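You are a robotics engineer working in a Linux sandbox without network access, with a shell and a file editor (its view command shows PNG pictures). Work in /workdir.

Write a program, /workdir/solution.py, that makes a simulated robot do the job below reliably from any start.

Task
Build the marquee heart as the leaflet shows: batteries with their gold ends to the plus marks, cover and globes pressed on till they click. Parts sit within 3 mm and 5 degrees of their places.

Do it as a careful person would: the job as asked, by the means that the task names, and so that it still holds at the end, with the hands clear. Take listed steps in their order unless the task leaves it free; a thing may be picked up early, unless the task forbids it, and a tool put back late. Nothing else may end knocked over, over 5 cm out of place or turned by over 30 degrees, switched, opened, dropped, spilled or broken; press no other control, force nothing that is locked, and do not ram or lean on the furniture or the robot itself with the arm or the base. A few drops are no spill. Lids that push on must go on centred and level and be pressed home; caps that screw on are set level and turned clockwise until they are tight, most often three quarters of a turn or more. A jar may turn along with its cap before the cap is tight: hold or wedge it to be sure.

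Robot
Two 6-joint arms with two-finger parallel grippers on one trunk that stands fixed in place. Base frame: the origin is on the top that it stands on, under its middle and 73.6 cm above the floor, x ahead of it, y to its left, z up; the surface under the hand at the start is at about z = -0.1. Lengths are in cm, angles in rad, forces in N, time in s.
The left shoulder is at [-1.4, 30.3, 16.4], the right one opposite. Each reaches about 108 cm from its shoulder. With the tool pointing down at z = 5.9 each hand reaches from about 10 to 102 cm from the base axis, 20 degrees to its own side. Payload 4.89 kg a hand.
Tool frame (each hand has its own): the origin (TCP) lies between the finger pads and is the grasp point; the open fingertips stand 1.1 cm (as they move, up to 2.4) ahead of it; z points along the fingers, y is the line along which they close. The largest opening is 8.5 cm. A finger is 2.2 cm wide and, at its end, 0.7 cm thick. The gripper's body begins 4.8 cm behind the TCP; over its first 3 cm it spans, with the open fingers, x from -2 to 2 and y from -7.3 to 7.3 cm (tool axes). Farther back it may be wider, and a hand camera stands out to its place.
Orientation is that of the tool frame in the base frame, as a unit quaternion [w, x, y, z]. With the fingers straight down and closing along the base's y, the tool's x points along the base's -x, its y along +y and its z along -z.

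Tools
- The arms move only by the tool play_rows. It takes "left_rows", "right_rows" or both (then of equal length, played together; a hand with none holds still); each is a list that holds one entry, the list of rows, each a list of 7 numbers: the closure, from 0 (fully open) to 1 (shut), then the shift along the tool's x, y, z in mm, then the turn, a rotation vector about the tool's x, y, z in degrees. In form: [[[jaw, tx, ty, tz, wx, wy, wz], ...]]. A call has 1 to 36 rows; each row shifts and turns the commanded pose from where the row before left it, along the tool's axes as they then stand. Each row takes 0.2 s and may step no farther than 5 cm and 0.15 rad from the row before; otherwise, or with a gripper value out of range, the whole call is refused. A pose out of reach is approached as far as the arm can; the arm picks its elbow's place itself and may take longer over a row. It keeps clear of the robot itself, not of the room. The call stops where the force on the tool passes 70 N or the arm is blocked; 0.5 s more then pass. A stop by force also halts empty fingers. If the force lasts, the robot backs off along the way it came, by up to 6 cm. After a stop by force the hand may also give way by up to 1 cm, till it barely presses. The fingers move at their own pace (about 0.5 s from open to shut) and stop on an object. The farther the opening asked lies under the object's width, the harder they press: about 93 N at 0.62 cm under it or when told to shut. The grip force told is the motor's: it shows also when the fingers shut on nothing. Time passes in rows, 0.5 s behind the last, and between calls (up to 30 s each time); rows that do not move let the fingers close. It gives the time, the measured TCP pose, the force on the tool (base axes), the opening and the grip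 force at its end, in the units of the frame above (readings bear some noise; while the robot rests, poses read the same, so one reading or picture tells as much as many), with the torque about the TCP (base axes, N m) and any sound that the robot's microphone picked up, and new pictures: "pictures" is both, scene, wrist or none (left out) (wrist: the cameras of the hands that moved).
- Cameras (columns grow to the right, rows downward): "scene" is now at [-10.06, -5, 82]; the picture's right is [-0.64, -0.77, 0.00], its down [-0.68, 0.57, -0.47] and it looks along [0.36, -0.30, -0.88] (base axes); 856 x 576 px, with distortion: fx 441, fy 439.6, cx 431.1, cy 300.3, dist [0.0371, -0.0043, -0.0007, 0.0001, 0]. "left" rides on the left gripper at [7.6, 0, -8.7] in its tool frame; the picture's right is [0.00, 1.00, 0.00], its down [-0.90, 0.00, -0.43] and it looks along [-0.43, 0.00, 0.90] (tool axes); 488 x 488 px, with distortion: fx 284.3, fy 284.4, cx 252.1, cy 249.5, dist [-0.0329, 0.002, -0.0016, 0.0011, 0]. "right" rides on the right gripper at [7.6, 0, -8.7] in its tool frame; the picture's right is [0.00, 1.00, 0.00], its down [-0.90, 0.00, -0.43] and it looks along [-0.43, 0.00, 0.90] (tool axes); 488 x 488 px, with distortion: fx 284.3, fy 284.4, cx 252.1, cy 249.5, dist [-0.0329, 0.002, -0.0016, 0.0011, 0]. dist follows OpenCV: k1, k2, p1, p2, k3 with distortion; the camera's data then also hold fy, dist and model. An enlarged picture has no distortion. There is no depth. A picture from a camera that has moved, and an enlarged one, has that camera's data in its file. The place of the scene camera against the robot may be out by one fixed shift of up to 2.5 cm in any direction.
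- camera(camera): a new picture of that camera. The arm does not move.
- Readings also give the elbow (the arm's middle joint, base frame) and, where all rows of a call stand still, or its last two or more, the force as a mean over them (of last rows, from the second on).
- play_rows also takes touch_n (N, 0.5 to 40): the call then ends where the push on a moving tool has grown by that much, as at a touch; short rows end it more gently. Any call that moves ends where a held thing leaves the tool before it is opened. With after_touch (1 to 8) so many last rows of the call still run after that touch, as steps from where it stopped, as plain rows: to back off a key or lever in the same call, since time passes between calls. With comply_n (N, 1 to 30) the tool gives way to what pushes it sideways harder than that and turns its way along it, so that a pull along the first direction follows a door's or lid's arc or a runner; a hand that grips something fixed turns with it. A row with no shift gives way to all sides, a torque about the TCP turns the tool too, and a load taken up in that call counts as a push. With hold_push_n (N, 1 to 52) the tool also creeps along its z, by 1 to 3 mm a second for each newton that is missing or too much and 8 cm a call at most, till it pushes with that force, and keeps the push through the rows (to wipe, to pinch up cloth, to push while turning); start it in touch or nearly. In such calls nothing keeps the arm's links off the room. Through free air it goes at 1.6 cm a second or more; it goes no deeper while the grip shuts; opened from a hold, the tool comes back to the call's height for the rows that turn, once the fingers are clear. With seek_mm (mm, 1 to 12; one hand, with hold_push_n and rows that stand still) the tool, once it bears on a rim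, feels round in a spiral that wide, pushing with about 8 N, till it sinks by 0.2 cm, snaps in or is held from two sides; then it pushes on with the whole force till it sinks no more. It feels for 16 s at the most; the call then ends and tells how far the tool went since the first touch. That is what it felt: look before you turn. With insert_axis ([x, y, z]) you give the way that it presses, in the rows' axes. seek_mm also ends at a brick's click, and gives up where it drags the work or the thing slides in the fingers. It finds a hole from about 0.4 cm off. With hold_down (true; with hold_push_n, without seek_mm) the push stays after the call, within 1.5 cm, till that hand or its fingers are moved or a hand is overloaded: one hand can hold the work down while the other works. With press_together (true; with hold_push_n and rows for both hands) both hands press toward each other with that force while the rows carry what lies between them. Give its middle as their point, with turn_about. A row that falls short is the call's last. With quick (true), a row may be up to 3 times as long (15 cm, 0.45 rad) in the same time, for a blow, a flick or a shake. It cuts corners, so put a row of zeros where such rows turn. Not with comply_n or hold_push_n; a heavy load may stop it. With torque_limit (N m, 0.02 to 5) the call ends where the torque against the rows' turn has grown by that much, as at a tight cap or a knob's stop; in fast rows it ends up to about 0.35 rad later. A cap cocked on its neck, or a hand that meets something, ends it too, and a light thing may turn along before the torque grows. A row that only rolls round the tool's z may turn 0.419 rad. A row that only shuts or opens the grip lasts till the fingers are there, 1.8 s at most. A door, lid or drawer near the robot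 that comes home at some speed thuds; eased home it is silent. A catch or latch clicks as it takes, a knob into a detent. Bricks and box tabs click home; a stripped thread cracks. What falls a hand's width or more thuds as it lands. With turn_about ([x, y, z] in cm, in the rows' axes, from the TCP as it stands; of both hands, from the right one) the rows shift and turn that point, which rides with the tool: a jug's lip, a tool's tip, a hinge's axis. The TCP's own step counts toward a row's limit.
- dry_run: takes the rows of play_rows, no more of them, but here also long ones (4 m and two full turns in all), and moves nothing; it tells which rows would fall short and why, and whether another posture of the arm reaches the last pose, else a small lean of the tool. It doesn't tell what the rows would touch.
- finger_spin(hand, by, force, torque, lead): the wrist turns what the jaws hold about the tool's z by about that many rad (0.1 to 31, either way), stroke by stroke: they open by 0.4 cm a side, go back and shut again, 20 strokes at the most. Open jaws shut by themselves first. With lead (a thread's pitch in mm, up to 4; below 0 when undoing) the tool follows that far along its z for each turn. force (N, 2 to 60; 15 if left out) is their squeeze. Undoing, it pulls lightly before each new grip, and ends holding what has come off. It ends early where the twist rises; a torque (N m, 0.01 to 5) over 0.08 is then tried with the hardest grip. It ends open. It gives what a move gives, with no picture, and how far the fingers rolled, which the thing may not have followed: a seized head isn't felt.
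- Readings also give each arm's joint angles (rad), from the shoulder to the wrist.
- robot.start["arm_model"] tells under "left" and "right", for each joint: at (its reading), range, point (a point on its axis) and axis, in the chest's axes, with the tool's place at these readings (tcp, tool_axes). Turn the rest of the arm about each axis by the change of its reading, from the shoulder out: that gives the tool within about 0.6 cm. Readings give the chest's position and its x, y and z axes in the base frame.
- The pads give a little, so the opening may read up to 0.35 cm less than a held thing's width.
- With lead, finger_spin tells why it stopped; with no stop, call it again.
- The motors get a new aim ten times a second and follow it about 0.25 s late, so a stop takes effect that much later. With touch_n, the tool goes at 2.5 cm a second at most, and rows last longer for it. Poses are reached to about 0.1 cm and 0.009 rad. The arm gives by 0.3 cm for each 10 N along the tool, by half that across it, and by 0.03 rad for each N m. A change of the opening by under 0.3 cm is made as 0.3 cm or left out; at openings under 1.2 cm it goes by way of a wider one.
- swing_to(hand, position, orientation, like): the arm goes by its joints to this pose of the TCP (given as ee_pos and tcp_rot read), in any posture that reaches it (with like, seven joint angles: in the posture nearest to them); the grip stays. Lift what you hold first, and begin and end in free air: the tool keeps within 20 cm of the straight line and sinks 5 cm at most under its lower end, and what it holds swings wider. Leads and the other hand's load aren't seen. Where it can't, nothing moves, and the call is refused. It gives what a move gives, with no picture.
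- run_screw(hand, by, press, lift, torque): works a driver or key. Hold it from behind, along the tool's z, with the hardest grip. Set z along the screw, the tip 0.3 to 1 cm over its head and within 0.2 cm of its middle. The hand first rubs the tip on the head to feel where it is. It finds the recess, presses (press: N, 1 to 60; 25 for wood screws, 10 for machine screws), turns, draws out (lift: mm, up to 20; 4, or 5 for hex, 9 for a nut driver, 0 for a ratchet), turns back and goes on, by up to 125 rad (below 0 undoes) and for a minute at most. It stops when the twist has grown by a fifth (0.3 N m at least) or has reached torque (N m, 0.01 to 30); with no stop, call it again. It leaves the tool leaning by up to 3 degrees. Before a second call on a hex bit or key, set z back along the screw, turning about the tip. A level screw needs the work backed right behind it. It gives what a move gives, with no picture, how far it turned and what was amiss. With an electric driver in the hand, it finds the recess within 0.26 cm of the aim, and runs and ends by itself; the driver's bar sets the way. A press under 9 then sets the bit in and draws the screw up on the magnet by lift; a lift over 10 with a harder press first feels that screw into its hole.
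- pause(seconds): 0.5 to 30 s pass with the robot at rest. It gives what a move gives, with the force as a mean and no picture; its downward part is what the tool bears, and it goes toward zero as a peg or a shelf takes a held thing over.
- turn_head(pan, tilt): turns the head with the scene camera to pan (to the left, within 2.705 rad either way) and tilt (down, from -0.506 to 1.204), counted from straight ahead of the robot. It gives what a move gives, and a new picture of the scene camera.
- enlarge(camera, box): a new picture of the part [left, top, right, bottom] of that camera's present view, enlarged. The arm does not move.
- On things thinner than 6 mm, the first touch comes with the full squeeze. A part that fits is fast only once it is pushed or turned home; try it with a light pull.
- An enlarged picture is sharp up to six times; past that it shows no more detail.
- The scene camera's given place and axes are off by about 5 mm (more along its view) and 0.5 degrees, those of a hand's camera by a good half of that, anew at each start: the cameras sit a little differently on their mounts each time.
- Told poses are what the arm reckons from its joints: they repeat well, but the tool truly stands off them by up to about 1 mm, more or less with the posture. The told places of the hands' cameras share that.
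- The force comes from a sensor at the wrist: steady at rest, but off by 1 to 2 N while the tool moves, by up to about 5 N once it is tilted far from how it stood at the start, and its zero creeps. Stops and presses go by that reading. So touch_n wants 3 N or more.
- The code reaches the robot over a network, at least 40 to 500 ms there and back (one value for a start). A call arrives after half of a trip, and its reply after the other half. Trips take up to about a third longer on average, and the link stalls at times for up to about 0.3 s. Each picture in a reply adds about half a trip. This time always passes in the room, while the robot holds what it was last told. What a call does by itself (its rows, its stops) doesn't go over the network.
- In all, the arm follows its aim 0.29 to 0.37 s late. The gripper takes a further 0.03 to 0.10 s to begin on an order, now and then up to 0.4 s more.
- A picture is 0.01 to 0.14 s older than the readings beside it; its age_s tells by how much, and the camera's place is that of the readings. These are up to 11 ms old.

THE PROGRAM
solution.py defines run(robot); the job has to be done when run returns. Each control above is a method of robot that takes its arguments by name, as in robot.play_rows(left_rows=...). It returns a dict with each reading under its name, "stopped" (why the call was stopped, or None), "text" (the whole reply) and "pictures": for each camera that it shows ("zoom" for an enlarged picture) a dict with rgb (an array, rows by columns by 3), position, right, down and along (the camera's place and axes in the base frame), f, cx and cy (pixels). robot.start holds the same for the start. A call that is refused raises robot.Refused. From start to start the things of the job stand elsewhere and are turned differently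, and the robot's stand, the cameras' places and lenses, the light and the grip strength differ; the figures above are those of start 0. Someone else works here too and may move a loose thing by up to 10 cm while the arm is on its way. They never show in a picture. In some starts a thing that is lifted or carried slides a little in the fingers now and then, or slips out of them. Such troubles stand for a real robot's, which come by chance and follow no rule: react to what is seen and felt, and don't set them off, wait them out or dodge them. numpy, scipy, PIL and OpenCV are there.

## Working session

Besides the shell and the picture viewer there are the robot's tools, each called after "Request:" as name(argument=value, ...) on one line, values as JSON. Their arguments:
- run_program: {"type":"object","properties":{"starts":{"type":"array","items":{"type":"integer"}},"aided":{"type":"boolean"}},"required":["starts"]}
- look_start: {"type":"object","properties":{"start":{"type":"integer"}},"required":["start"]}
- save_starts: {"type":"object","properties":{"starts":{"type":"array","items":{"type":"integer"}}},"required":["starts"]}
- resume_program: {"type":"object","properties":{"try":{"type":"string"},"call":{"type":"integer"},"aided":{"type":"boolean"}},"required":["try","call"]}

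Start 0 reads:
clock: 0.0
left_ee_pos: [47.41, -0.16, 29.27]
left_tcp_rot: [-0.001, -0.001, 1.0, -0.001]
left_force: [0.0, 0.0, 0.0]
left_moment: [0.0, 0.0, 0.0]
left_finger_gap: 8.53
left_gripper_force: 0.0
left_joint angles: [0.565, 0.204, 0.0, 1.482, 1.688, 1.569, 0.567]
left_elbow: [12.9, 36.8, 58.0]
right_ee_pos: [20.7, -92.43, 30.38]
right_tcp_rot: [0.0, 0.0, 1.0, 0.0]
right_force: [0.0, 0.0, 0.0]
right_moment: [0.0, 0.0, 0.0]
right_finger_gap: 8.53
right_gripper_force: 0.1
right_joint angles: [-1.546, 0.042, 0.0, 1.637, 1.681, 1.571, -1.545]
right_elbow: [6.8, -43.8, 58.92]
chest position: [-0.01, -0.0, 16.4]
chest axes: [[1.0, 0.0004, 0.0], [-0.0004, 1.0, 0.0], [0.0, 0.0, 1.0]]
head pan, tilt: [-0.7, 1.084]
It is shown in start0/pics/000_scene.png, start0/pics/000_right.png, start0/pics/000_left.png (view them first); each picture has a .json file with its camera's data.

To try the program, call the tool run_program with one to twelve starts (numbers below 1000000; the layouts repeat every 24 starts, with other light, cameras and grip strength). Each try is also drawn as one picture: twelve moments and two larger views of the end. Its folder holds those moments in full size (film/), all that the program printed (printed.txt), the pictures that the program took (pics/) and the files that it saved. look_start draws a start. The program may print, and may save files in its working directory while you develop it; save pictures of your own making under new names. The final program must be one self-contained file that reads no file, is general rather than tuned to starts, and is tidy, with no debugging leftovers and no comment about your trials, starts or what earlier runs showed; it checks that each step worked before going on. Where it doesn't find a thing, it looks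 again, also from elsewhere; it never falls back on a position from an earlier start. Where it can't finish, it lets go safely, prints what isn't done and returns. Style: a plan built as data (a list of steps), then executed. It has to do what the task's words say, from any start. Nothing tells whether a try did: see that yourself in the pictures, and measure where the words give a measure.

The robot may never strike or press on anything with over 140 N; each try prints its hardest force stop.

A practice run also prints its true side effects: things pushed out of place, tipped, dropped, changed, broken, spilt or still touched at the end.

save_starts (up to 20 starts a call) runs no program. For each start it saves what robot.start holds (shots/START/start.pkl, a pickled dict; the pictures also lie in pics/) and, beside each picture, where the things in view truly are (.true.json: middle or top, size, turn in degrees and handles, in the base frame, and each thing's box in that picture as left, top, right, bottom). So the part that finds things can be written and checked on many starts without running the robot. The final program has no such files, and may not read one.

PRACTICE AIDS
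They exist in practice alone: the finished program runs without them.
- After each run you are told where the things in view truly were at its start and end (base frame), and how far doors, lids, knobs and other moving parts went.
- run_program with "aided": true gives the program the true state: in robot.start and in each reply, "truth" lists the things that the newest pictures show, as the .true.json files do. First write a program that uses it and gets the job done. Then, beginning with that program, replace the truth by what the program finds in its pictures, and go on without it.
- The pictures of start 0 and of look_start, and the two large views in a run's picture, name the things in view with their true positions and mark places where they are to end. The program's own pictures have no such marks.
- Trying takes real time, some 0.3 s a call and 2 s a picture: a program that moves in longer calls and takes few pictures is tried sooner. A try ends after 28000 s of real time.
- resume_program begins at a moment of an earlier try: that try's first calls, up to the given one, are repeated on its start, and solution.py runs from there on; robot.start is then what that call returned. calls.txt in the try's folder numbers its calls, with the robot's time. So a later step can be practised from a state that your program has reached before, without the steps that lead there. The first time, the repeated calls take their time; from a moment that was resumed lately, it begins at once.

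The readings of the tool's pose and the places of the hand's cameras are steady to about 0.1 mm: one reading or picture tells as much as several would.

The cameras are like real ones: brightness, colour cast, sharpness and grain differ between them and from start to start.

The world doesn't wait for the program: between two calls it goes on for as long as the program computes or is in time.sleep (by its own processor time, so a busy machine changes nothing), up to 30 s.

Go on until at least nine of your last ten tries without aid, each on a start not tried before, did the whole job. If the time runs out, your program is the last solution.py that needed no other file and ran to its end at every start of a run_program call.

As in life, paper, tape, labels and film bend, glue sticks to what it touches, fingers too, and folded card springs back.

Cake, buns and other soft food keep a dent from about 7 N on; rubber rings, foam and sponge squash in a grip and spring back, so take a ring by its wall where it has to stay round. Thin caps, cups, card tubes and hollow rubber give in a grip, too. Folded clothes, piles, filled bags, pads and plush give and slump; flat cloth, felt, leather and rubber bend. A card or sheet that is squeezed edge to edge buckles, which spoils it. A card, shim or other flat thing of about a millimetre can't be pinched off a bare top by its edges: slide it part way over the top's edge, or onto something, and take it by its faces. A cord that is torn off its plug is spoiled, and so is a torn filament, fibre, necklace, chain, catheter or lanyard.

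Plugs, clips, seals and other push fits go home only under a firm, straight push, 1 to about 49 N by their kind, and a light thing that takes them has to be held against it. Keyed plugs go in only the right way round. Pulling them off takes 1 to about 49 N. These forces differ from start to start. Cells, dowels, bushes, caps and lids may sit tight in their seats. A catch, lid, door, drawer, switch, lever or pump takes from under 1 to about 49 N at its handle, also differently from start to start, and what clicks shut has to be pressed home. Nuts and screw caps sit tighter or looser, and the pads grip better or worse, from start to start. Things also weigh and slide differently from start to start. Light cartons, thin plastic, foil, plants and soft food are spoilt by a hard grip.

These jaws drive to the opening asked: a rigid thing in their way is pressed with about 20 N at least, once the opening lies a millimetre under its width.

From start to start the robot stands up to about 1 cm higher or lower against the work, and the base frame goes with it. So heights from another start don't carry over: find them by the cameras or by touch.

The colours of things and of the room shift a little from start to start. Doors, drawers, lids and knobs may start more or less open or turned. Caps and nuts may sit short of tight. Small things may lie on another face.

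```bash
cd /workdir; ls -laR . | head -50; cat start0/pics/*.json; nproc; free -g
```

```text
.:
total 16
drwxr-xr-x  4 agent agent 4096 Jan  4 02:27 .
drwxr-xr-x 22 root  root  4096 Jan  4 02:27 ..
drwxr-xr-x  2 agent agent 4096 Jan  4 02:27 pics
drwxr-xr-x  3 agent agent 4096 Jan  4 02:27 start0

./pics:
total 8
drwxr-xr-x 2 agent agent 4096 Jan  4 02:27 .
drwxr-xr-x 4 agent agent 4096 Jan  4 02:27 ..

./start0:
total 12
drwxr-xr-x 3 agent agent 4096 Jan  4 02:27 .
drwxr-xr-x 4 agent agent 4096 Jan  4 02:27 ..
drwxr-xr-x 2 agent agent 4096 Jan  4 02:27 pics

./start0/pics:
total 1272
drwxr-xr-x 2 agent agent   4096 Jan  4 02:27 .
drwxr-xr-x 3 agent agent   4096 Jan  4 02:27 ..
-rw-r--r-- 1 agent agent    269 Jan  1  1970 000_left.json
-rw-r--r-- 1 agent agent 246119 Jan  1  1970 000_left.png
-rw-r--r-- 1 agent agent    272 Jan  1  1970 000_right.json
-rw-r--r-- 1 agent agent 322617 Jan  1  1970 000_right.png
-rw-r--r-- 1 agent agent    274 Jan  1  1970 000_scene.json
-rw-r--r-- 1 agent agent 708145 Jan  1  1970 000_scene.png
{"position": [39.83, -0.21, 37.9], "right": [-0.0022, 1.0, -0.0029], "down": [0.903, 0.0032, 0.4296], "along": [0.4296, -0.0016, -0.903], "f": 284.3, "cx": 252.1, "cy": 249.5, "fy": 284.4, "dist": [-0.0329, 0.002, -0.0016, 0.0011, 0], "model": "radial", "age_s": 0.091}{"position": [13.11, -92.54, 39.04], "right": [0.0001, 1.0, -0.0015], "down": [0.9026, 0.0005, 0.4307], "along": [0.4307, -0.0014, -0.9026], "f": 284.3, "cx": 252.1, "cy": 249.5, "fy": 284.4, "dist": [-0.0329, 0.002, -0.0016, 0.0011, 0], "model": "radial", "age_s": 0.105}{"position": [-10.06, -5.0, 82.0], "right": [-0.6439, -0.7651, 0.0], "down": [-0.6759, 0.5688, -0.4686], "along": [0.3585, -0.3017, -0.8834], "f": 441.0, "cx": 431.1, "cy": 300.3, "fy": 439.6, "dist": [0.0371, -0.0043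, -0.0007, 0.0001, 0], "model": "radial", "age_s": 0.105}2
               total        used        free      shared  buff/cache   available
Mem:               3           0           3           0           0           3
Swap:              0           0           0
```

View /workdir/start0/pics/000_scene.png

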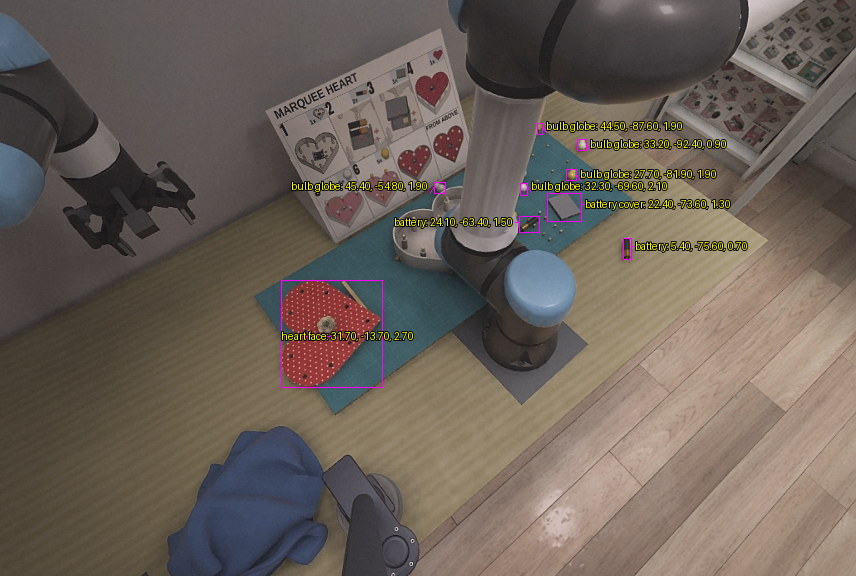

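View /workdir/start0/pics/000_right.png

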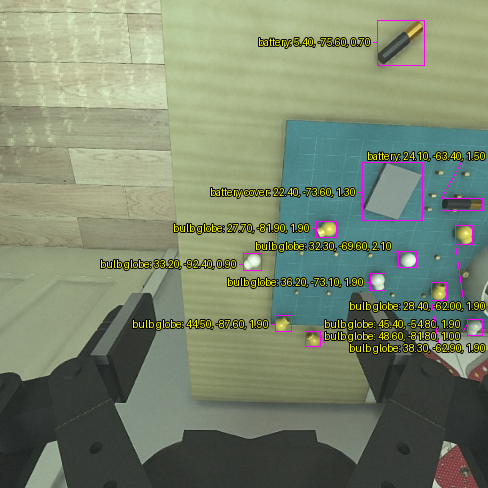

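View /workdir/start0/pics/000_left.png

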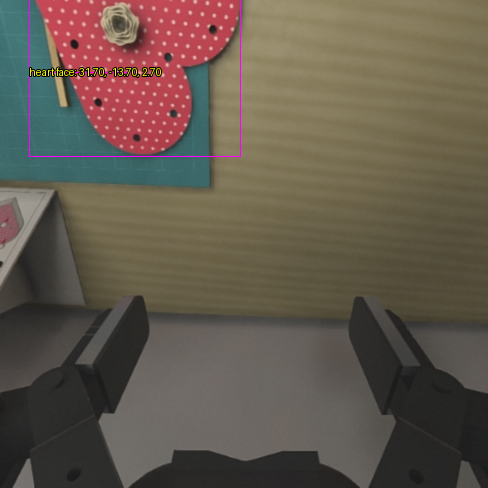

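Request:
save_starts(starts=[0,1,2,3,4,5,6,7,8,9,10,11,12,13,14,15,16,17,18,19])

```text
shots/0: start.pkl, pics/000_scene.true.json, pics/000_right.true.json, pics/000_left.true.json
shots/1: start.pkl, pics/000_scene.true.json, pics/000_right.true.json, pics/000_left.true.json
shots/2: start.pkl, pics/000_scene.true.json, pics/000_right.true.json, pics/000_left.true.json
shots/3: start.pkl, pics/000_scene.true.json, pics/000_right.true.json, pics/000_left.true.json
shots/4: start.pkl, pics/000_scene.true.json, pics/000_right.true.json, pics/000_left.true.json
shots/5: start.pkl, pics/000_scene.true.json, pics/000_right.true.json, pics/000_left.true.json
shots/6: start.pkl, pics/000_scene.true.json, pics/000_right.true.json, pics/000_left.true.json
shots/7: start.pkl, pics/000_scene.true.json, pics/000_right.true.json, pics/000_left.true.json
shots/8: start.pkl, pics/000_scene.true.json, pics/000_right.true.json, pics/000_left.true.json
shots/9: start.pkl, pics/000_scene.true.json, pics/000_right.true.json, pics/000_left.true.json
shots/10: start.pkl, pics/000_scene.true.json, pics/000_right.true.json, pics/000_left.true.json
shots/11: start.pkl, pics/000_scene.true.json, pics/000_right.true.json, pics/000_left.true.json
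shots/12: start.pkl, pics/000_scene.true.json, pics/000_right.true.json, pics/000_left.true.json
shots/13: start.pkl, pics/000_scene.true.json, pics/000_right.true.json, pics/000_left.true.json
shots/14: start.pkl, pics/000_scene.true.json, pics/000_right.true.json, pics/000_left.true.json
shots/15: start.pkl, pics/000_scene.true.json, pics/000_right.true.json, pics/000_left.true.json
shots/16: start.pkl, pics/000_scene.true.json, pics/000_right.true.json, pics/000_left.true.json
shots/17: start.pkl, pics/000_scene.true.json, pics/000_right.true.json, pics/000_left.true.json
shots/18: start.pkl, pics/000_scene.true.json, pics/000_right.true.json, pics/000_left.true.json
shots/19: start.pkl, pics/000_scene.true.json, pics/000_right.true.json, pics/000_left.true.json
```

Request:
look_start(start=1)

```text
clock: 0.0
left_ee_pos: [38.5, -5.16, 32.86]
left_tcp_rot: [0.0, 0.0, 1.0, 0.0]
left_force: [0.0, 0.0, 0.0]
left_moment: [0.0, 0.0, 0.0]
left_finger_gap: 8.51
left_gripper_force: 0.0
left_joint angles: [0.731, 0.154, 0.0, 1.45, 1.604, 1.571, 0.731]
left_elbow: [10.4, 37.1, 58.39]
right_ee_pos: [34.34, -50.85, 29.7]
right_tcp_rot: [0.0, -0.001, 1.0, -0.001]
right_force: [0.0, 0.0, 0.0]
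right_moment: [0.0, 0.0, 0.0]
right_finger_gap: 8.51
right_gripper_force: 0.1
right_joint angles: [-0.77, -0.564, 0.0, 2.094, 1.532, 1.573, -0.771]
right_elbow: [-9.8, -25.71, 52.3]
chest position: [0.01, 0.01, 16.39]
chest axes: [[1.0, -0.0001, 0.0], [0.0001, 1.0, 0.0], [0.0, 0.0, 1.0]]
head pan, tilt: [-0.564, 1.077]
pictures: runs/002_start1/pics/000_scene.png, runs/002_start1/pics/000_right.png, runs/002_start1/pics/000_left.png
```

```bash
cd /workdir; cat shots/0/pics/000_scene.true.json; echo; cat shots/1/pics/000_scene.true.json; echo; cat shots/1/pics/000_right.true.json; python3 -c "
import pickle
d=pickle.load(open('shots/0/start.pkl','rb'))
for k,v in d.items():
    if k=='pictures':
        for c,p in v.items(): print(c,{a:(b if a!='rgb' else b.shape) for a,b in p.items()})
    else: print(k,repr(v))
"; python3 -V; pip list 2>/dev/null
```

```text
{"time_s": 0.0, "things": [{"name": "heart face", "centre": [31.7, -13.7, 2.7], "size": [23.1, 20.5, 2.4], "yaw": -31.0, "tilt": 5, "foot_top_z": [0.4, 5.1], "box": [281, 280, 382, 387]}, {"name": "battery", "centre": [5.4, -75.6, 0.7], "size": [4.9, 1.4, 1.5], "yaw": 130.0, "tilt": 165, "foot_top_z": [-0.2, 1.5], "box": [623, 238, 631, 259]}, {"name": "battery", "centre": [24.1, -63.4, 1.5], "size": [4.9, 1.4, 1.5], "yaw": 89.0, "tilt": 2, "foot_top_z": [0.8, 2.3], "box": [519, 216, 539, 232]}, {"name": "battery cover", "centre": [22.4, -73.6, 1.3], "size": [6.5, 5.2, 1.0], "yaw": -17.0, "tilt": 0, "foot_top_z": [0.8, 1.8], "box": [547, 193, 581, 221]}, {"name": "bulb globe", "centre": [36.2, -73.1, 1.9], "size": [2.1, 2.1, 2.6], "yaw": 6.0, "tilt": 90, "foot_top_z": [0.8, 2.9]}, {"name": "bulb globe", "centre": [28.4, -62.0, 1.9], "size": [2.1, 2.1, 2.6], "yaw": 22.0, "tilt": 90, "foot_top_z": [0.8, 2.9]}, {"name":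 "bulb globe", "centre": [45.4, -54.8, 1.9], "size": [2.1, 2.1, 2.6], "yaw": -32.0, "tilt": 90, "foot_top_z": [0.8, 2.9], "box": [434, 182, 445, 193]}, {"name": "bulb globe", "centre": [27.7, -81.9, 1.9], "size": [2.1, 2.1, 2.6], "yaw": -94.0, "tilt": 90, "foot_top_z": [0.8, 2.9], "box": [566, 169, 576, 180]}, {"name": "bulb globe", "centre": [32.3, -69.6, 2.1], "size": [2.1, 2.1, 2.6], "yaw": -92.0, "tilt": 0, "foot_top_z": [0.8, 3.4], "box": [520, 183, 527, 195]}, {"name": "bulb globe", "centre": [44.5, -87.6, 1.9], "size": [2.1, 2.1, 2.6], "yaw": -180.0, "tilt": 90, "foot_top_z": [0.8, 2.9], "box": [537, 123, 542, 134]}, {"name": "bulb globe", "centre": [48.6, -81.8, 1.0], "size": [2.1, 2.1, 2.6], "yaw": -50.0, "tilt": 90, "foot_top_z": [-0.4, 2.4]}, {"name": "bulb globe", "centre": [33.2, -92.4, 0.9], "size": [2.1, 2.1, 2.6], "yaw": -142.0, "tilt": 90, "foot_top_z": [-0.5, 2.4], "box": [577, 139, 586, 150]}, {"name": "bulb globe", "centre": [38.3, -62.9, 1.9], "size": [2.1, 2.1, 2.6], "yaw": -153.0, "tilt": 90, "foot_top_z": [0.8, 2.9]}]}
{"time_s": 0.0, "things": [{"name": "heart face", "centre": [30.3, -12.3, 1.9], "size": [23.1, 20.5, 2.4], "yaw": -7.0, "tilt": 5, "foot_top_z": [-0.2, 4.0], "box": [319, 290, 407, 377]}, {"name": "battery", "centre": [39.0, -66.3, 0.7], "size": [4.9, 1.4, 1.5], "yaw": 0.0, "tilt": 0, "foot_top_z": [0.0, 1.4], "box": [514, 201, 529, 216]}, {"name": "battery cover", "centre": [17.0, -75.2, 0.5], "size": [6.5, 5.2, 1.0], "yaw": 61.0, "tilt": 0, "foot_top_z": [0.0, 0.9], "box": [585, 239, 592, 257]}, {"name": "bulb globe", "centre": [31.2, -72.7, 1.0], "size": [2.1, 2.1, 2.6], "yaw": -37.0, "tilt": 90, "foot_top_z": [0.0, 2.1], "box": [553, 210, 561, 220]}, {"name": "bulb globe", "centre": [46.3, -39.7, 1.0], "size": [2.1, 2.1, 2.6], "yaw":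 169.0, "tilt": 90, "foot_top_z": [0.0, 2.1], "box": [424, 226, 432, 235]}, {"name": "bulb globe", "centre": [45.5, -66.0, 1.0], "size": [2.1, 2.1, 2.6], "yaw": 8.0, "tilt": 90, "foot_top_z": [0.0, 2.1], "box": [501, 189, 511, 198]}, {"name": "bulb globe", "centre": [38.8, -91.6, 0.1], "size": [2.1, 2.1, 2.6], "yaw": 170.0, "tilt": 75, "foot_top_z": [-1.5, 1.7], "box": [583, 171, 591, 179]}, {"name": "bulb globe", "centre": [30.3, -67.2, 1.0], "size": [2.1, 2.1, 2.6], "yaw": 53.0, "tilt": 90, "foot_top_z": [0.0, 2.1], "box": [539, 223, 550, 230]}, {"name": "bulb globe", "centre": [39.1, -80.4, 1.0], "size": [2.1, 2.1, 2.6], "yaw": -172.0, "tilt": 90, "foot_top_z": [0.0, 2.1], "box": [555, 183, 565, 192]}, {"name": "bulb globe", "centre": [44.7, -72.4, 1.0], "size": [2.1, 2.1, 2.6], "yaw": 155.0, "tilt": 90, "foot_top_z": [0.0, 2.1], "box": [521, 182, 529, 191]}, {"name": "bulb globe", "centre": [40.8, -86.4, 1.0], "size": [2.1, 2.1, 2.6], "yaw": 161.0, "tilt": 90, "foot_top_z": [0.0, 2.1], "box": [567, 171, 575, 180]}, {"name": "bulb globe", "centre": [30.8, -60.5, 1.0], "size": [2.1, 2.1, 2.6], "yaw": -163.0, "tilt": 90, "foot_top_z": [0.0, 2.1], "box": [519, 231, 530, 240]}, {"name": "heart shell", "centre": [32.3, -45.2, 2.4], "size": [24.0, 21.6, 4.8], "yaw": -91.0, "tilt": 0, "foot_top_z": [0.0, 4.8], "box": [424, 210, 509, 262]}, {"name": "project board", "centre": [32.0, -45.2, 0.1], "size": [84.0, 32.0, 2.1], "yaw": -91.0, "tilt": 0, "foot_top_z": [-0.9, 1.2], "box": [302, 164, 594, 395]}, {"name": "marquee heart leaflet", "centre": [60.0, -45.6, 12.4], "size": [42.0, 19.3, 26.5], "yaw": -91.0, "tilt": 0, "foot_top_z": [-0.9, 25.6], "box": [325, 72, 498, 247]}]}
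{"time_s": 0.0, "things": [{"name": "heart face", "centre": [30.3, -12.3, 1.9], "size": [23.1, 20.5, 2.4], "yaw": -7.0, "tilt": 5, "foot_top_z": [-0.2, 4.0], "box": [479, 115, 513, 226]}, {"name": "battery", "centre": [39.0, -66.3, 0.7], "size": [4.9, 1.4, 1.5], "yaw": 0.0, "tilt": 0, "foot_top_z": [0.0, 1.4], "box": [133, 193, 150, 230]}, {"name": "battery cover", "centre": [17.0, -75.2, 0.5], "size": [6.5, 5.2, 1.0], "yaw": 61.0, "tilt": 0, "foot_top_z": [0.0, 0.9], "box": [-4, -8, 71, 65]}, {"name": "bulb globe", "centre": [31.2, -72.7, 1.0], "size": [2.1, 2.1, 2.6], "yaw": -37.0, "tilt": 90, "foot_top_z": [0.0, 2.1], "box": [72, 145, 92, 167]}, {"name": "bulb globe", "centre": [46.3, -39.7, 1.0], "size": [2.1, 2.1, 2.6], "yaw": 169.0, "tilt": 90, "foot_top_z": [0.0, 2.1], "box": [319, 250, 334, 268]}, {"name": "bulb globe", "centre": [45.5, -66.0, 1.0], "size": [2.1, 2.1, 2.6], "yaw": 8.0, "tilt": 90, "foot_top_z": [0.0, 2.1], "box": [142, 246, 158, 264]}, {"name": "bulb globe", "centre": [38.8, -91.6, 0.1], "size": [2.1, 2.1, 2.6], "yaw": 170.0, "tilt": 75, "foot_top_z": [-1.5, 1.7]}, {"name": "bulb globe", "centre": [30.3, -67.2, 1.0], "size": [2.1, 2.1, 2.6], "yaw": 53.0, "tilt": 90, "foot_top_z": [0.0, 2.1], "box": [111, 137, 135, 158]}, {"name": "bulb globe", "centre": [39.1, -80.4, 1.0], "size": [2.1, 2.1, 2.6], "yaw": -172.0, "tilt": 90, "foot_top_z": [0.0, 2.1], "box": [33, 203, 52, 223]}, {"name": "bulb globe", "centre": [44.7, -72.4, 1.0], "size": [2.1, 2.1, 2.6], "yaw": 155.0, "tilt": 90, "foot_top_z": [0.0, 2.1], "box": [98, 240, 114, 258]}, {"name": "bulb globe", "centre": [40.8, -86.4, 1.0], "size": [2.1, 2.1, 2.6], "yaw": 161.0, "tilt": 90, "foot_top_z": [0.0, 2.1], "box": [-2, 215, 16, 234]}, {"name": "bulb globe", "centre": [30.8, -60.5, 1.0], "size":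 [2.1, 2.1, 2.6], "yaw": -163.0, "tilt": 90, "foot_top_z": [0.0, 2.1], "box": [167, 138, 185, 162]}, {"name": "heart shell", "centre": [32.3, -45.2, 2.4], "size": [24.0, 21.6, 4.8], "yaw": -91.0, "tilt": 0, "foot_top_z": [0.0, 4.8], "box": [199, 61, 393, 251]}, {"name": "project board", "centre": [32.0, -45.2, 0.1], "size": [84.0, 32.0, 2.1], "yaw": -91.0, "tilt": 0, "foot_top_z": [-0.9, 1.2], "box": [-7, 5, 513, 271]}, {"name": "marquee heart leaflet", "centre": [60.0, -45.6, 12.4], "size": [42.0, 19.3, 26.5], "yaw": -91.0, "tilt": 0, "foot_top_z": [-0.9, 25.6], "box": [122, 274, 489, 506]}]}stopped None
text 'clock: 0.0\nleft_ee_pos: [47.41, -0.16, 29.27]\nleft_tcp_rot: [-0.001, -0.001, 1.0, -0.001]\nleft_force: [0.0, 0.0, 0.0]\nleft_moment: [0.0, 0.0, 0.0]\nleft_finger_gap: 8.53\nleft_gripper_force: 0.0\nleft_joint angles: [0.565, 0.204, 0.0, 1.482, 1.688, 1.569, 0.567]\nleft_elbow: [12.9, 36.8, 58.0]\nright_ee_pos: [20.7, -92.43, 30.38]\nright_tcp_rot: [0.0, 0.0, 1.0, 0.0]\nright_force: [0.0, 0.0, 0.0]\nright_moment: [0.0, 0.0, 0.0]\nright_finger_gap: 8.53\nright_gripper_force: 0.1\nright_joint angles: [-1.546, 0.042, 0.0, 1.637, 1.681, 1.571, -1.545]\nright_elbow: [6.8, -43.8, 58.92]\nchest position: [-0.01, -0.0, 16.4]\nchest axes: [[1.0, 0.0004, 0.0], [-0.0004, 1.0, 0.0], [0.0, 0.0, 1.0]]\nhead pan, tilt: [-0.7, 1.084]'
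clock 0.0
left_ee_pos [47.41, -0.16, 29.27]
left_tcp_rot [-0.001, -0.001, 1.0, -0.001]
left_force [0.0, 0.0, 0.0]
left_moment [0.0, 0.0, 0.0]
left_finger_gap 8.53
left_gripper_force 0.0
left_joint angles [0.565, 0.204, 0.0, 1.482, 1.688, 1.569, 0.567]
left_elbow [12.9, 36.8, 58.0]
right_ee_pos [20.7, -92.43, 30.38]
right_tcp_rot [0.0, 0.0, 1.0, 0.0]
right_force [0.0, 0.0, 0.0]
right_moment [0.0, 0.0, 0.0]
right_finger_gap 8.53
right_gripper_force 0.1
right_joint angles [-1.546, 0.042, 0.0, 1.637, 1.681, 1.571, -1.545]
right_elbow [6.8, -43.8, 58.92]
chest position [-0.01, -0.0, 16.4]
chest axes [[1.0, 0.0004, 0.0], [-0.0004, 1.0, 0.0], [0.0, 0.0, 1.0]]
head pan, tilt [-0.7, 1.084]
scene {'position': array([-10.06,  -5.  ,  82.  ]), 'right': array([-0.6439, -0.7651,  0.    ]), 'down': array([-0.6759,  0.5688, -0.4686]), 'along': array([ 0.3585, -0.3017, -0.8834]), 'f': 441.0, 'cx': 431.1, 'cy': 300.3, 'fy': 439.6, 'dist': array([ 0.0371, -0.0043, -0.0007,  0.0001,  0.    ]), 'model': 'radial', 'age_s': 0.105, 'rgb': (576, 856, 3)}
right {'position': array([ 13.11, -92.54,  39.04]), 'right': array([ 1.0e-04,  1.0e+00, -1.5e-03]), 'down': array([9.026e-01, 5.000e-04, 4.307e-01]), 'along': array([ 0.4307, -0.0014, -0.9026]), 'f': 284.3, 'cx': 252.1, 'cy': 249.5, 'fy': 284.4, 'dist': array([-0.0329,  0.002 , -0.0016,  0.0011,  0.    ]), 'model': 'radial', 'age_s': 0.105, 'rgb': (488, 488, 3)}
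left {'position': array([39.83, -0.21, 37.9 ]), 'right': array([-0.0022,  1.    , -0.0029]), 'down': array([0.903 , 0.0032, 0.4296]), 'along': array([ 0.4296, -0.0016, -0.903 ]), 'f': 284.3, 'cx': 252.1, 'cy': 249.5, 'fy': 284.4, 'dist': array([-0.0329,  0.002 , -0.0016,  0.0011,  0.    ]), 'model': 'radial', 'age_s': 0.091, 'rgb': (488, 488, 3)}
arm_model {'left': {'at': [0.56479, 0.20438, 0.0, 1.48231, 1.68686, 1.56853, 0.56688], 'range': [[-2.96706, 2.96706], [-1.65806, 1.95477], [0.0, 0.0], [0.03491, 2.86234], [-1.15192, 4.76475], [-2.96706, 2.96706], [-3.05433, 3.05433]], 'point': [[6.0, 42.0, 0.0], [-1.39, 30.34, 0.0], [-1.39, 30.34, 0.0], [12.91, 36.79, 41.62], [45.8, 15.95, 37.08], [39.01, 5.22, 37.08], [47.44, -0.15, 27.08]], 'axis': [[0.0, 0.0, -1.0], [0.5353, 0.8447, 0.0], [0.0, 0.0, 0.0], [0.5353, 0.8447, 0.0], [-0.5353, -0.8447, 0.0], [0.8447, -0.5353, 0.0001], [0.0011, 0.002, 1.0]], 'slides': [False, False, False, False, False, False, False], 'tcp': [47.42, -0.18, 12.88], 'tool_axes': [[-1.0, -0.0021, 0.0011], [-0.0021, 1.0, -0.002], [-0.0011, -0.002, -1.0]]}, 'right': {'at': [-1.54584, 0.04259, 0.0, 1.63782, 1.68093, 1.57045, -1.54549], 'range': [[-2.96706, 2.96706], [-1.65806, 1.95477], [0.0, 0.0], [0.03491, 2.86234], [-1.15192, 4.76475], [-2.96706, 2.96706], [-3.05433, 3.05433]], 'point': [[6.0, -42.0, 0.0], [19.8, -41.66, 0.0], [19.8, -41.66, 0.0], [6.74, -43.79, 42.47], [7.71, -82.74, 38.18], [20.41, -82.43, 38.18], [20.66, -92.43, 28.19]], 'axis': [[0.0, 0.0, 1.0], [0.9997, 0.0249, 0.0], [0.0, 0.0, 0.0], [0.9997, 0.0249, 0.0], [-0.9997, -0.0249, 0.0], [-0.0249, 0.9997, -0.0006], [0.0003, -0.0006, -1.0]], 'slides': [False, False, False, False, False, False, False], 'tcp': [20.67, -92.44, 13.98], 'tool_axes': [[-1.0, 0.0004, -0.0003], [0.0004, 1.0, -0.0006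], [0.0003, -0.0006, -1.0]]}}
Python 3.13.15
```

View /workdir/runs/002_start1/pics/000_scene.png

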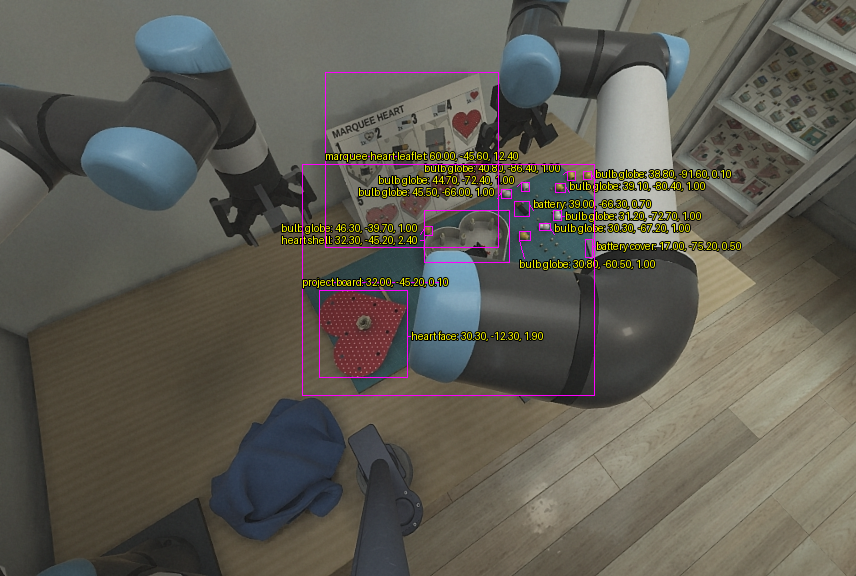

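View /workdir/runs/002_start1/pics/000_right.png

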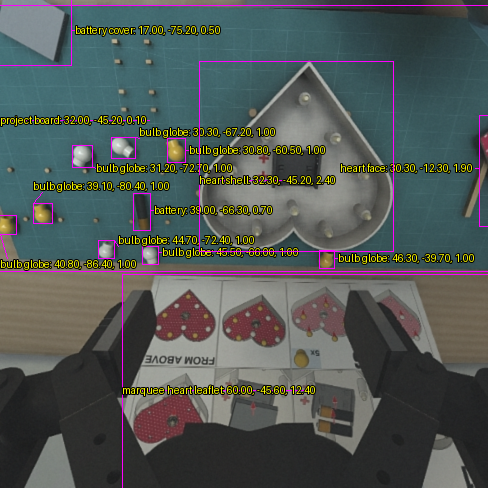

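```bash
cd /workdir; cat > tab.py <<'E'
import json,glob,pickle,sys
for s in range(int(sys.argv[1]),int(sys.argv[2])):
    th={}
    for f in glob.glob(f'shots/{s}/pics/*.true.json'):
        for t in json.load(open(f))['things']:
            th[(t['name'],tuple(t['centre']))]=t
    d=pickle.load(open(f'shots/{s}/start.pkl','rb'))
    print('== start',s,'L',d['left_ee_pos'],'R',d['right_ee_pos'],d['head pan, tilt'], d['pictures']['right']['f'], d['pictures']['scene']['f'])
    for k in sorted(th):
        t=th[k]
        if t['name']=='bulb globe': continue
        print('  ',t['name'],t['centre'],t['size'],t['yaw'],t['tilt'],t['foot_top_z'],{a:b for a,b in t.items() if a not in('name','centre','size','yaw','tilt','foot_top_z','box')})
    print('   globes',[(t['centre'],t['tilt']) for k,t in sorted(th.items()) if t['name']=='bulb globe'])
E
python3 tab.py 0 20
python3 -c "
from PIL import Image
for k in range(2):
    W=Image.new('RGB',(856*2,576*2))
    for i in range(4):
        W.paste(Image.open(f'shots/{2+k*4+i}/pics/000_scene.png'),((i%2)*856,(i//2)*576))
    W.save(f'pics/m{k}.png')
"
```

```text
== start 0 L [47.41, -0.16, 29.27] R [20.7, -92.43, 30.38] [-0.7, 1.084] 284.3 441.0
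   battery [5.4, -75.6, 0.7] [4.9, 1.4, 1.5] 130.0 165 [-0.2, 1.5] {}
   battery [24.1, -63.4, 1.5] [4.9, 1.4, 1.5] 89.0 2 [0.8, 2.3] {}
   battery cover [22.4, -73.6, 1.3] [6.5, 5.2, 1.0] -17.0 0 [0.8, 1.8] {}
   heart face [31.7, -13.7, 2.7] [23.1, 20.5, 2.4] -31.0 5 [0.4, 5.1] {}
   globes [([27.7, -81.9, 1.9], 90), ([28.4, -62.0, 1.9], 90), ([32.3, -69.6, 2.1], 0), ([33.2, -92.4, 0.9], 90), ([36.2, -73.1, 1.9], 90), ([38.3, -62.9, 1.9], 90), ([44.5, -87.6, 1.9], 90), ([45.4, -54.8, 1.9], 90), ([48.6, -81.8, 1.0], 90)]
== start 1 L [38.5, -5.16, 32.86] R [34.34, -50.85, 29.7] [-0.564, 1.077] 284.3 383.1
   battery [39.0, -66.3, 0.7] [4.9, 1.4, 1.5] 0.0 0 [0.0, 1.4] {}
   battery cover [17.0, -75.2, 0.5] [6.5, 5.2, 1.0] 61.0 0 [0.0, 0.9] {}
   heart face [30.3, -12.3, 1.9] [23.1, 20.5, 2.4] -7.0 5 [-0.2, 4.0] {}
   heart shell [32.3, -45.2, 2.4] [24.0, 21.6, 4.8] -91.0 0 [0.0, 4.8] {}
   marquee heart leaflet [60.0, -45.6, 12.4] [42.0, 19.3, 26.5] -91.0 0 [-0.9, 25.6] {}
   project board [32.0, -45.2, 0.1] [84.0, 32.0, 2.1] -91.0 0 [-0.9, 1.2] {}
   globes [([30.3, -67.2, 1.0], 90), ([30.8, -60.5, 1.0], 90), ([31.2, -72.7, 1.0], 90), ([38.8, -91.6, 0.1], 75), ([39.1, -80.4, 1.0], 90), ([40.8, -86.4, 1.0], 90), ([44.7, -72.4, 1.0], 90), ([45.5, -66.0, 1.0], 90), ([46.3, -39.7, 1.0], 90)]
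== start 2 L [47.14, -5.7, 28.39] R [43.18, -50.77, 30.76] [-0.88, 0.946] 284.3 340.8
   battery [37.6, -58.7, 1.4] [4.9, 1.4, 1.5] -176.0 9 [0.5, 2.2] {}
   battery cover [35.3, -66.3, 1.4] [6.5, 5.2, 1.0] 72.0 3 [0.6, 2.1] {}
   heart face [32.6, -12.4, 2.5] [23.1, 20.5, 2.4] -179.0 3 [0.6, 4.4] {}
   heart shell [40.8, -43.4, 3.0] [24.0, 21.6, 4.8] -84.0 0 [0.6, 5.4] {}
   marquee heart leaflet [67.6, -40.9, 13.0] [42.0, 19.3, 26.5] -86.0 0 [-0.3, 26.3] {}
   project board [40.5, -43.4, 0.8] [84.0, 32.0, 2.1] -84.0 0 [-0.3, 1.8] {}
   globes [([39.1, -81.6, 1.7], 90), ([43.7, -80.4, 1.7], 90), ([49.0, -57.1, 1.7], 90), ([51.6, -65.1, 1.9], 0), ([53.2, -88.6, 0.8], 90), ([54.8, -45.3, 1.7], 90), ([55.2, -54.7, 1.7], 90), ([56.2, -79.7, 1.7], 90), ([57.4, -73.7, 1.7], 90), ([58.6, -69.8, 1.7], 90)]
== start 3 L [60.26, 20.44, 30.53] R [58.83, -33.52, 28.54] [0.201, 1.136] 284.3 359.0
   battery [23.3, -28.2, 0.8] [4.9, 1.4, 1.5] -142.0 9 [0.0, 1.6] {}
   battery [47.5, -8.3, 0.8] [4.9, 1.4, 1.5] 91.0 9 [0.0, 1.6] {}
   battery cover [16.5, -16.1, 0.2] [6.5, 5.2, 1.0] -54.0 9 [-0.8, 1.3] {}
   heart face [36.8, 45.3, 1.8] [23.1, 20.5, 2.4] -8.0 5 [-0.4, 3.9] {}
   heart shell [34.3, 9.7, 2.5] [24.0, 21.6, 4.8] -89.0 0 [0.1, 4.9] {}
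   marquee heart leaflet [60.8, 10.1, 12.4] [42.0, 19.3, 26.5] -89.0 0 [-0.8, 25.7] {}
   globes [([32.3, -12.2, 1.1], 90), ([32.3, -6.1, 1.1], 90), ([34.2, -24.5, 1.1], 90), ([34.3, -29.1, 1.1], 90), ([36.3, -7.8, 1.4], 0), ([38.9, -26.9, 1.1], 90), ([41.6, -6.6, 1.1], 90), ([42.1, -33.6, 0.3], 125), ([42.7, -16.7, 1.1], 90), ([47.3, -21.9, 1.1], 90)]
== start 4 L [47.33, -3.92, 26.33] R [20.62, -93.01, 28.65] [-0.799, 0.991] 284.3 426.6
   battery [13.1, -84.3, 0.8] [4.9, 1.4, 1.5] 51.0 9 [0.0, 1.7] {}
   battery [26.4, -67.9, 0.8] [4.9, 1.4, 1.5] -166.0 9 [0.0, 1.7] {}
   battery cover [16.4, -76.1, 0.6] [6.5, 5.2, 1.0] 41.0 0 [0.1, 1.1] {}
   heart face [32.4, -13.1, 2.0] [23.1, 20.5, 2.4] -7.0 5 [-0.1, 4.1] {}
   globes [([25.2, -61.2, 1.1], 90), ([32.5, -85.2, 1.2], 90), ([34.9, -91.0, 0.2], 75), ([35.2, -71.5, 1.1], 90), ([36.4, -93.9, 0.2], 76), ([38.2, -63.0, 1.1], 90), ([42.2, -66.6, 1.1], 90), ([42.6, -83.1, 1.1], 90), ([43.8, -46.1, 1.1], 90)]
== start 5 L [38.35, -6.27, 30.5] R [42.24, -48.31, 27.25] [-0.749, 0.983] 284.3 418.3
   battery [24.5, -65.0, 0.7] [4.9, 1.4, 1.5] 14.0 0 [0.0, 1.4] {}
   battery [44.8, -63.4, 1.6] [4.9, 1.4, 1.5] 2.0 0 [0.9, 2.3] {}
   battery cover [26.7, -52.6, 1.3] [6.5, 5.2, 1.0] 20.0 12 [0.0, 2.5] {}
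   heart face [36.3, -10.8, 2.9] [23.1, 20.5, 2.4] -106.0 0 [1.7, 4.1] {}
   heart shell [42.6, -42.1, 3.3] [24.0, 21.6, 4.8] -84.0 0 [0.9, 5.7] {}
   project board [42.3, -42.2, 1.0] [84.0, 32.0, 2.1] -84.0 0 [0.0, 2.1] {}
   globes [([43.6, -77.6, 1.9], 90), ([45.4, -70.0, 1.9], 90), ([46.6, -81.9, 1.9], 90), ([48.4, -59.1, 1.9], 90), ([49.7, -69.6, 1.9], 90), ([51.6, -85.1, 1.0], 90), ([53.0, -26.4, 1.9], 90), ([56.2, -69.0, 1.9], 90), ([56.2, -42.3, 1.9], 90), ([57.4, -57.3, 1.9], 90)]
== start 6 L [63.96, 19.98, 29.1] R [53.76, -30.61, 33.11] [0.171, 1.121] 284.3 332.9
   battery [25.2, -26.3, 1.3] [4.9, 1.4, 1.5] -3.0 0 [0.5, 2.0] {}
   battery [25.8, -5.1, 1.3] [4.9, 1.4, 1.5] -26.0 0 [0.5, 2.0] {}
   battery cover [15.6, -12.3, 0.8] [6.5, 5.2, 1.0] -35.0 9 [-0.4, 1.9] {}
   heart face [34.4, 46.4, 2.2] [23.1, 20.5, 2.4] 94.0 5 [0.1, 4.4] {}
   heart shell [32.8, 10.4, 2.9] [24.0, 21.6, 4.8] -89.0 0 [0.5, 5.3] {}
   marquee heart leaflet [59.6, 12.1, 12.9] [42.0, 19.3, 26.5] -90.0 0 [-0.4, 26.2] {}
   globes [([29.7, -17.6, 1.6], 90), ([30.9, -22.8, 1.6], 90), ([32.0, -4.4, 1.6], 90), ([33.4, -12.5, 1.6], 90), ([36.1, -21.3, 1.6], 90), ([39.7, -8.2, 1.6], 90), ([44.3, -6.5, 1.6], 90), ([45.6, -35.6, 0.7], 90), ([46.8, -10.9, 1.6], 90), ([47.5, -18.2, 1.6], 90)]
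== start 7 L [38.34, -6.07, 32.49] R [20.78, -91.67, 34.68] [-0.773, 0.972] 284.3 431.8
   battery [13.9, -59.1, 1.2] [4.9, 1.4, 1.5] 167.0 9 [0.3, 2.0] {}
   battery [24.7, -66.0, 1.2] [4.9, 1.4, 1.5] 58.0 9 [0.3, 2.0] {}
   battery cover [7.5, -70.8, 0.0] [6.5, 5.2, 1.0] 89.0 0 [-0.4, 0.5] {}Traceback (most recent call last):
  File "/workdir/tab.py", line 12, in <module>
    print('  ',t['name'],t['centre'],t['size'],t['yaw'],t['tilt'],t['foot_top_z'],{a:b for a,b in t.items() if a not in('name','centre','size','yaw','tilt','foot_top_z','box')})
                                     ~^^^^^^^^
KeyError: 'size'
```

View /workdir/pics/m0.png

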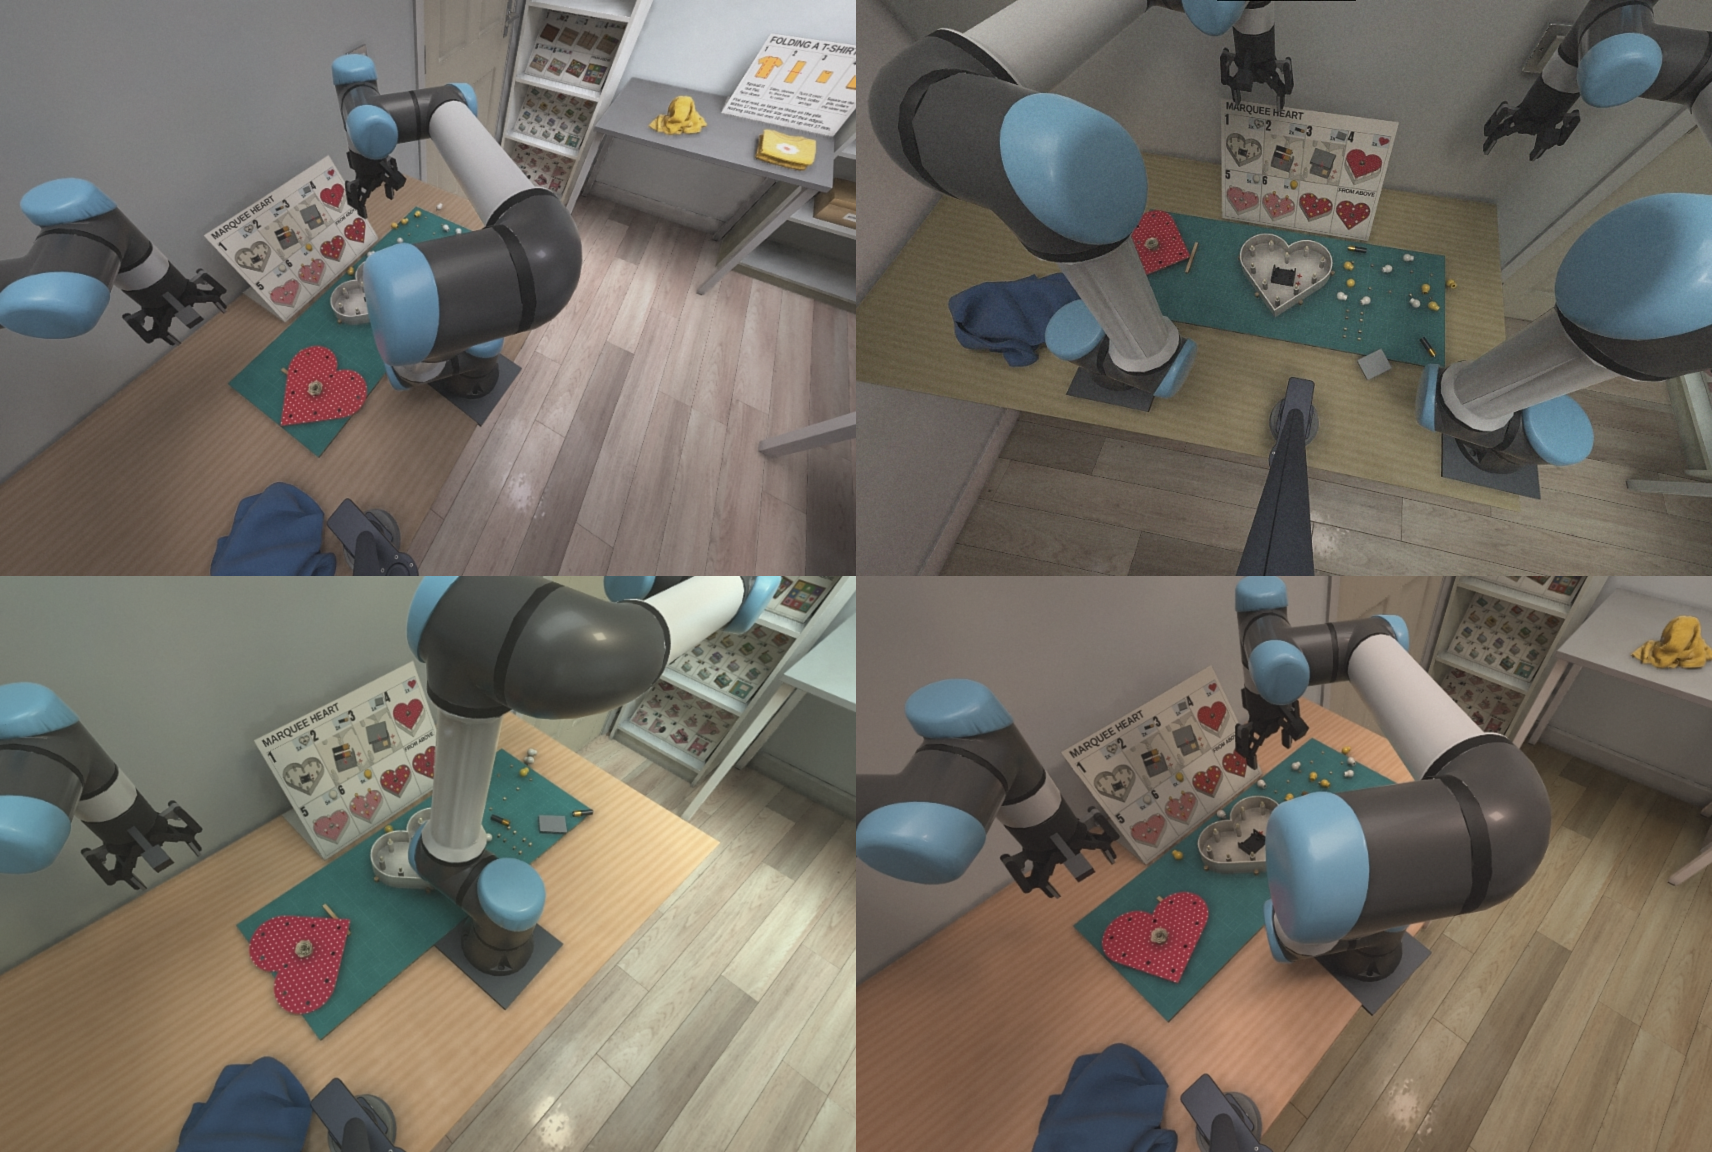

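Request:
save_starts(starts=[20,21,22,23])

```text
shots/20: start.pkl, pics/000_scene.true.json, pics/000_right.true.json, pics/000_left.true.json
shots/21: start.pkl, pics/000_scene.true.json, pics/000_right.true.json, pics/000_left.true.json
shots/22: start.pkl, pics/000_scene.true.json, pics/000_right.true.json, pics/000_left.true.json
shots/23: start.pkl, pics/000_scene.true.json, pics/000_right.true.json, pics/000_left.true.json
```

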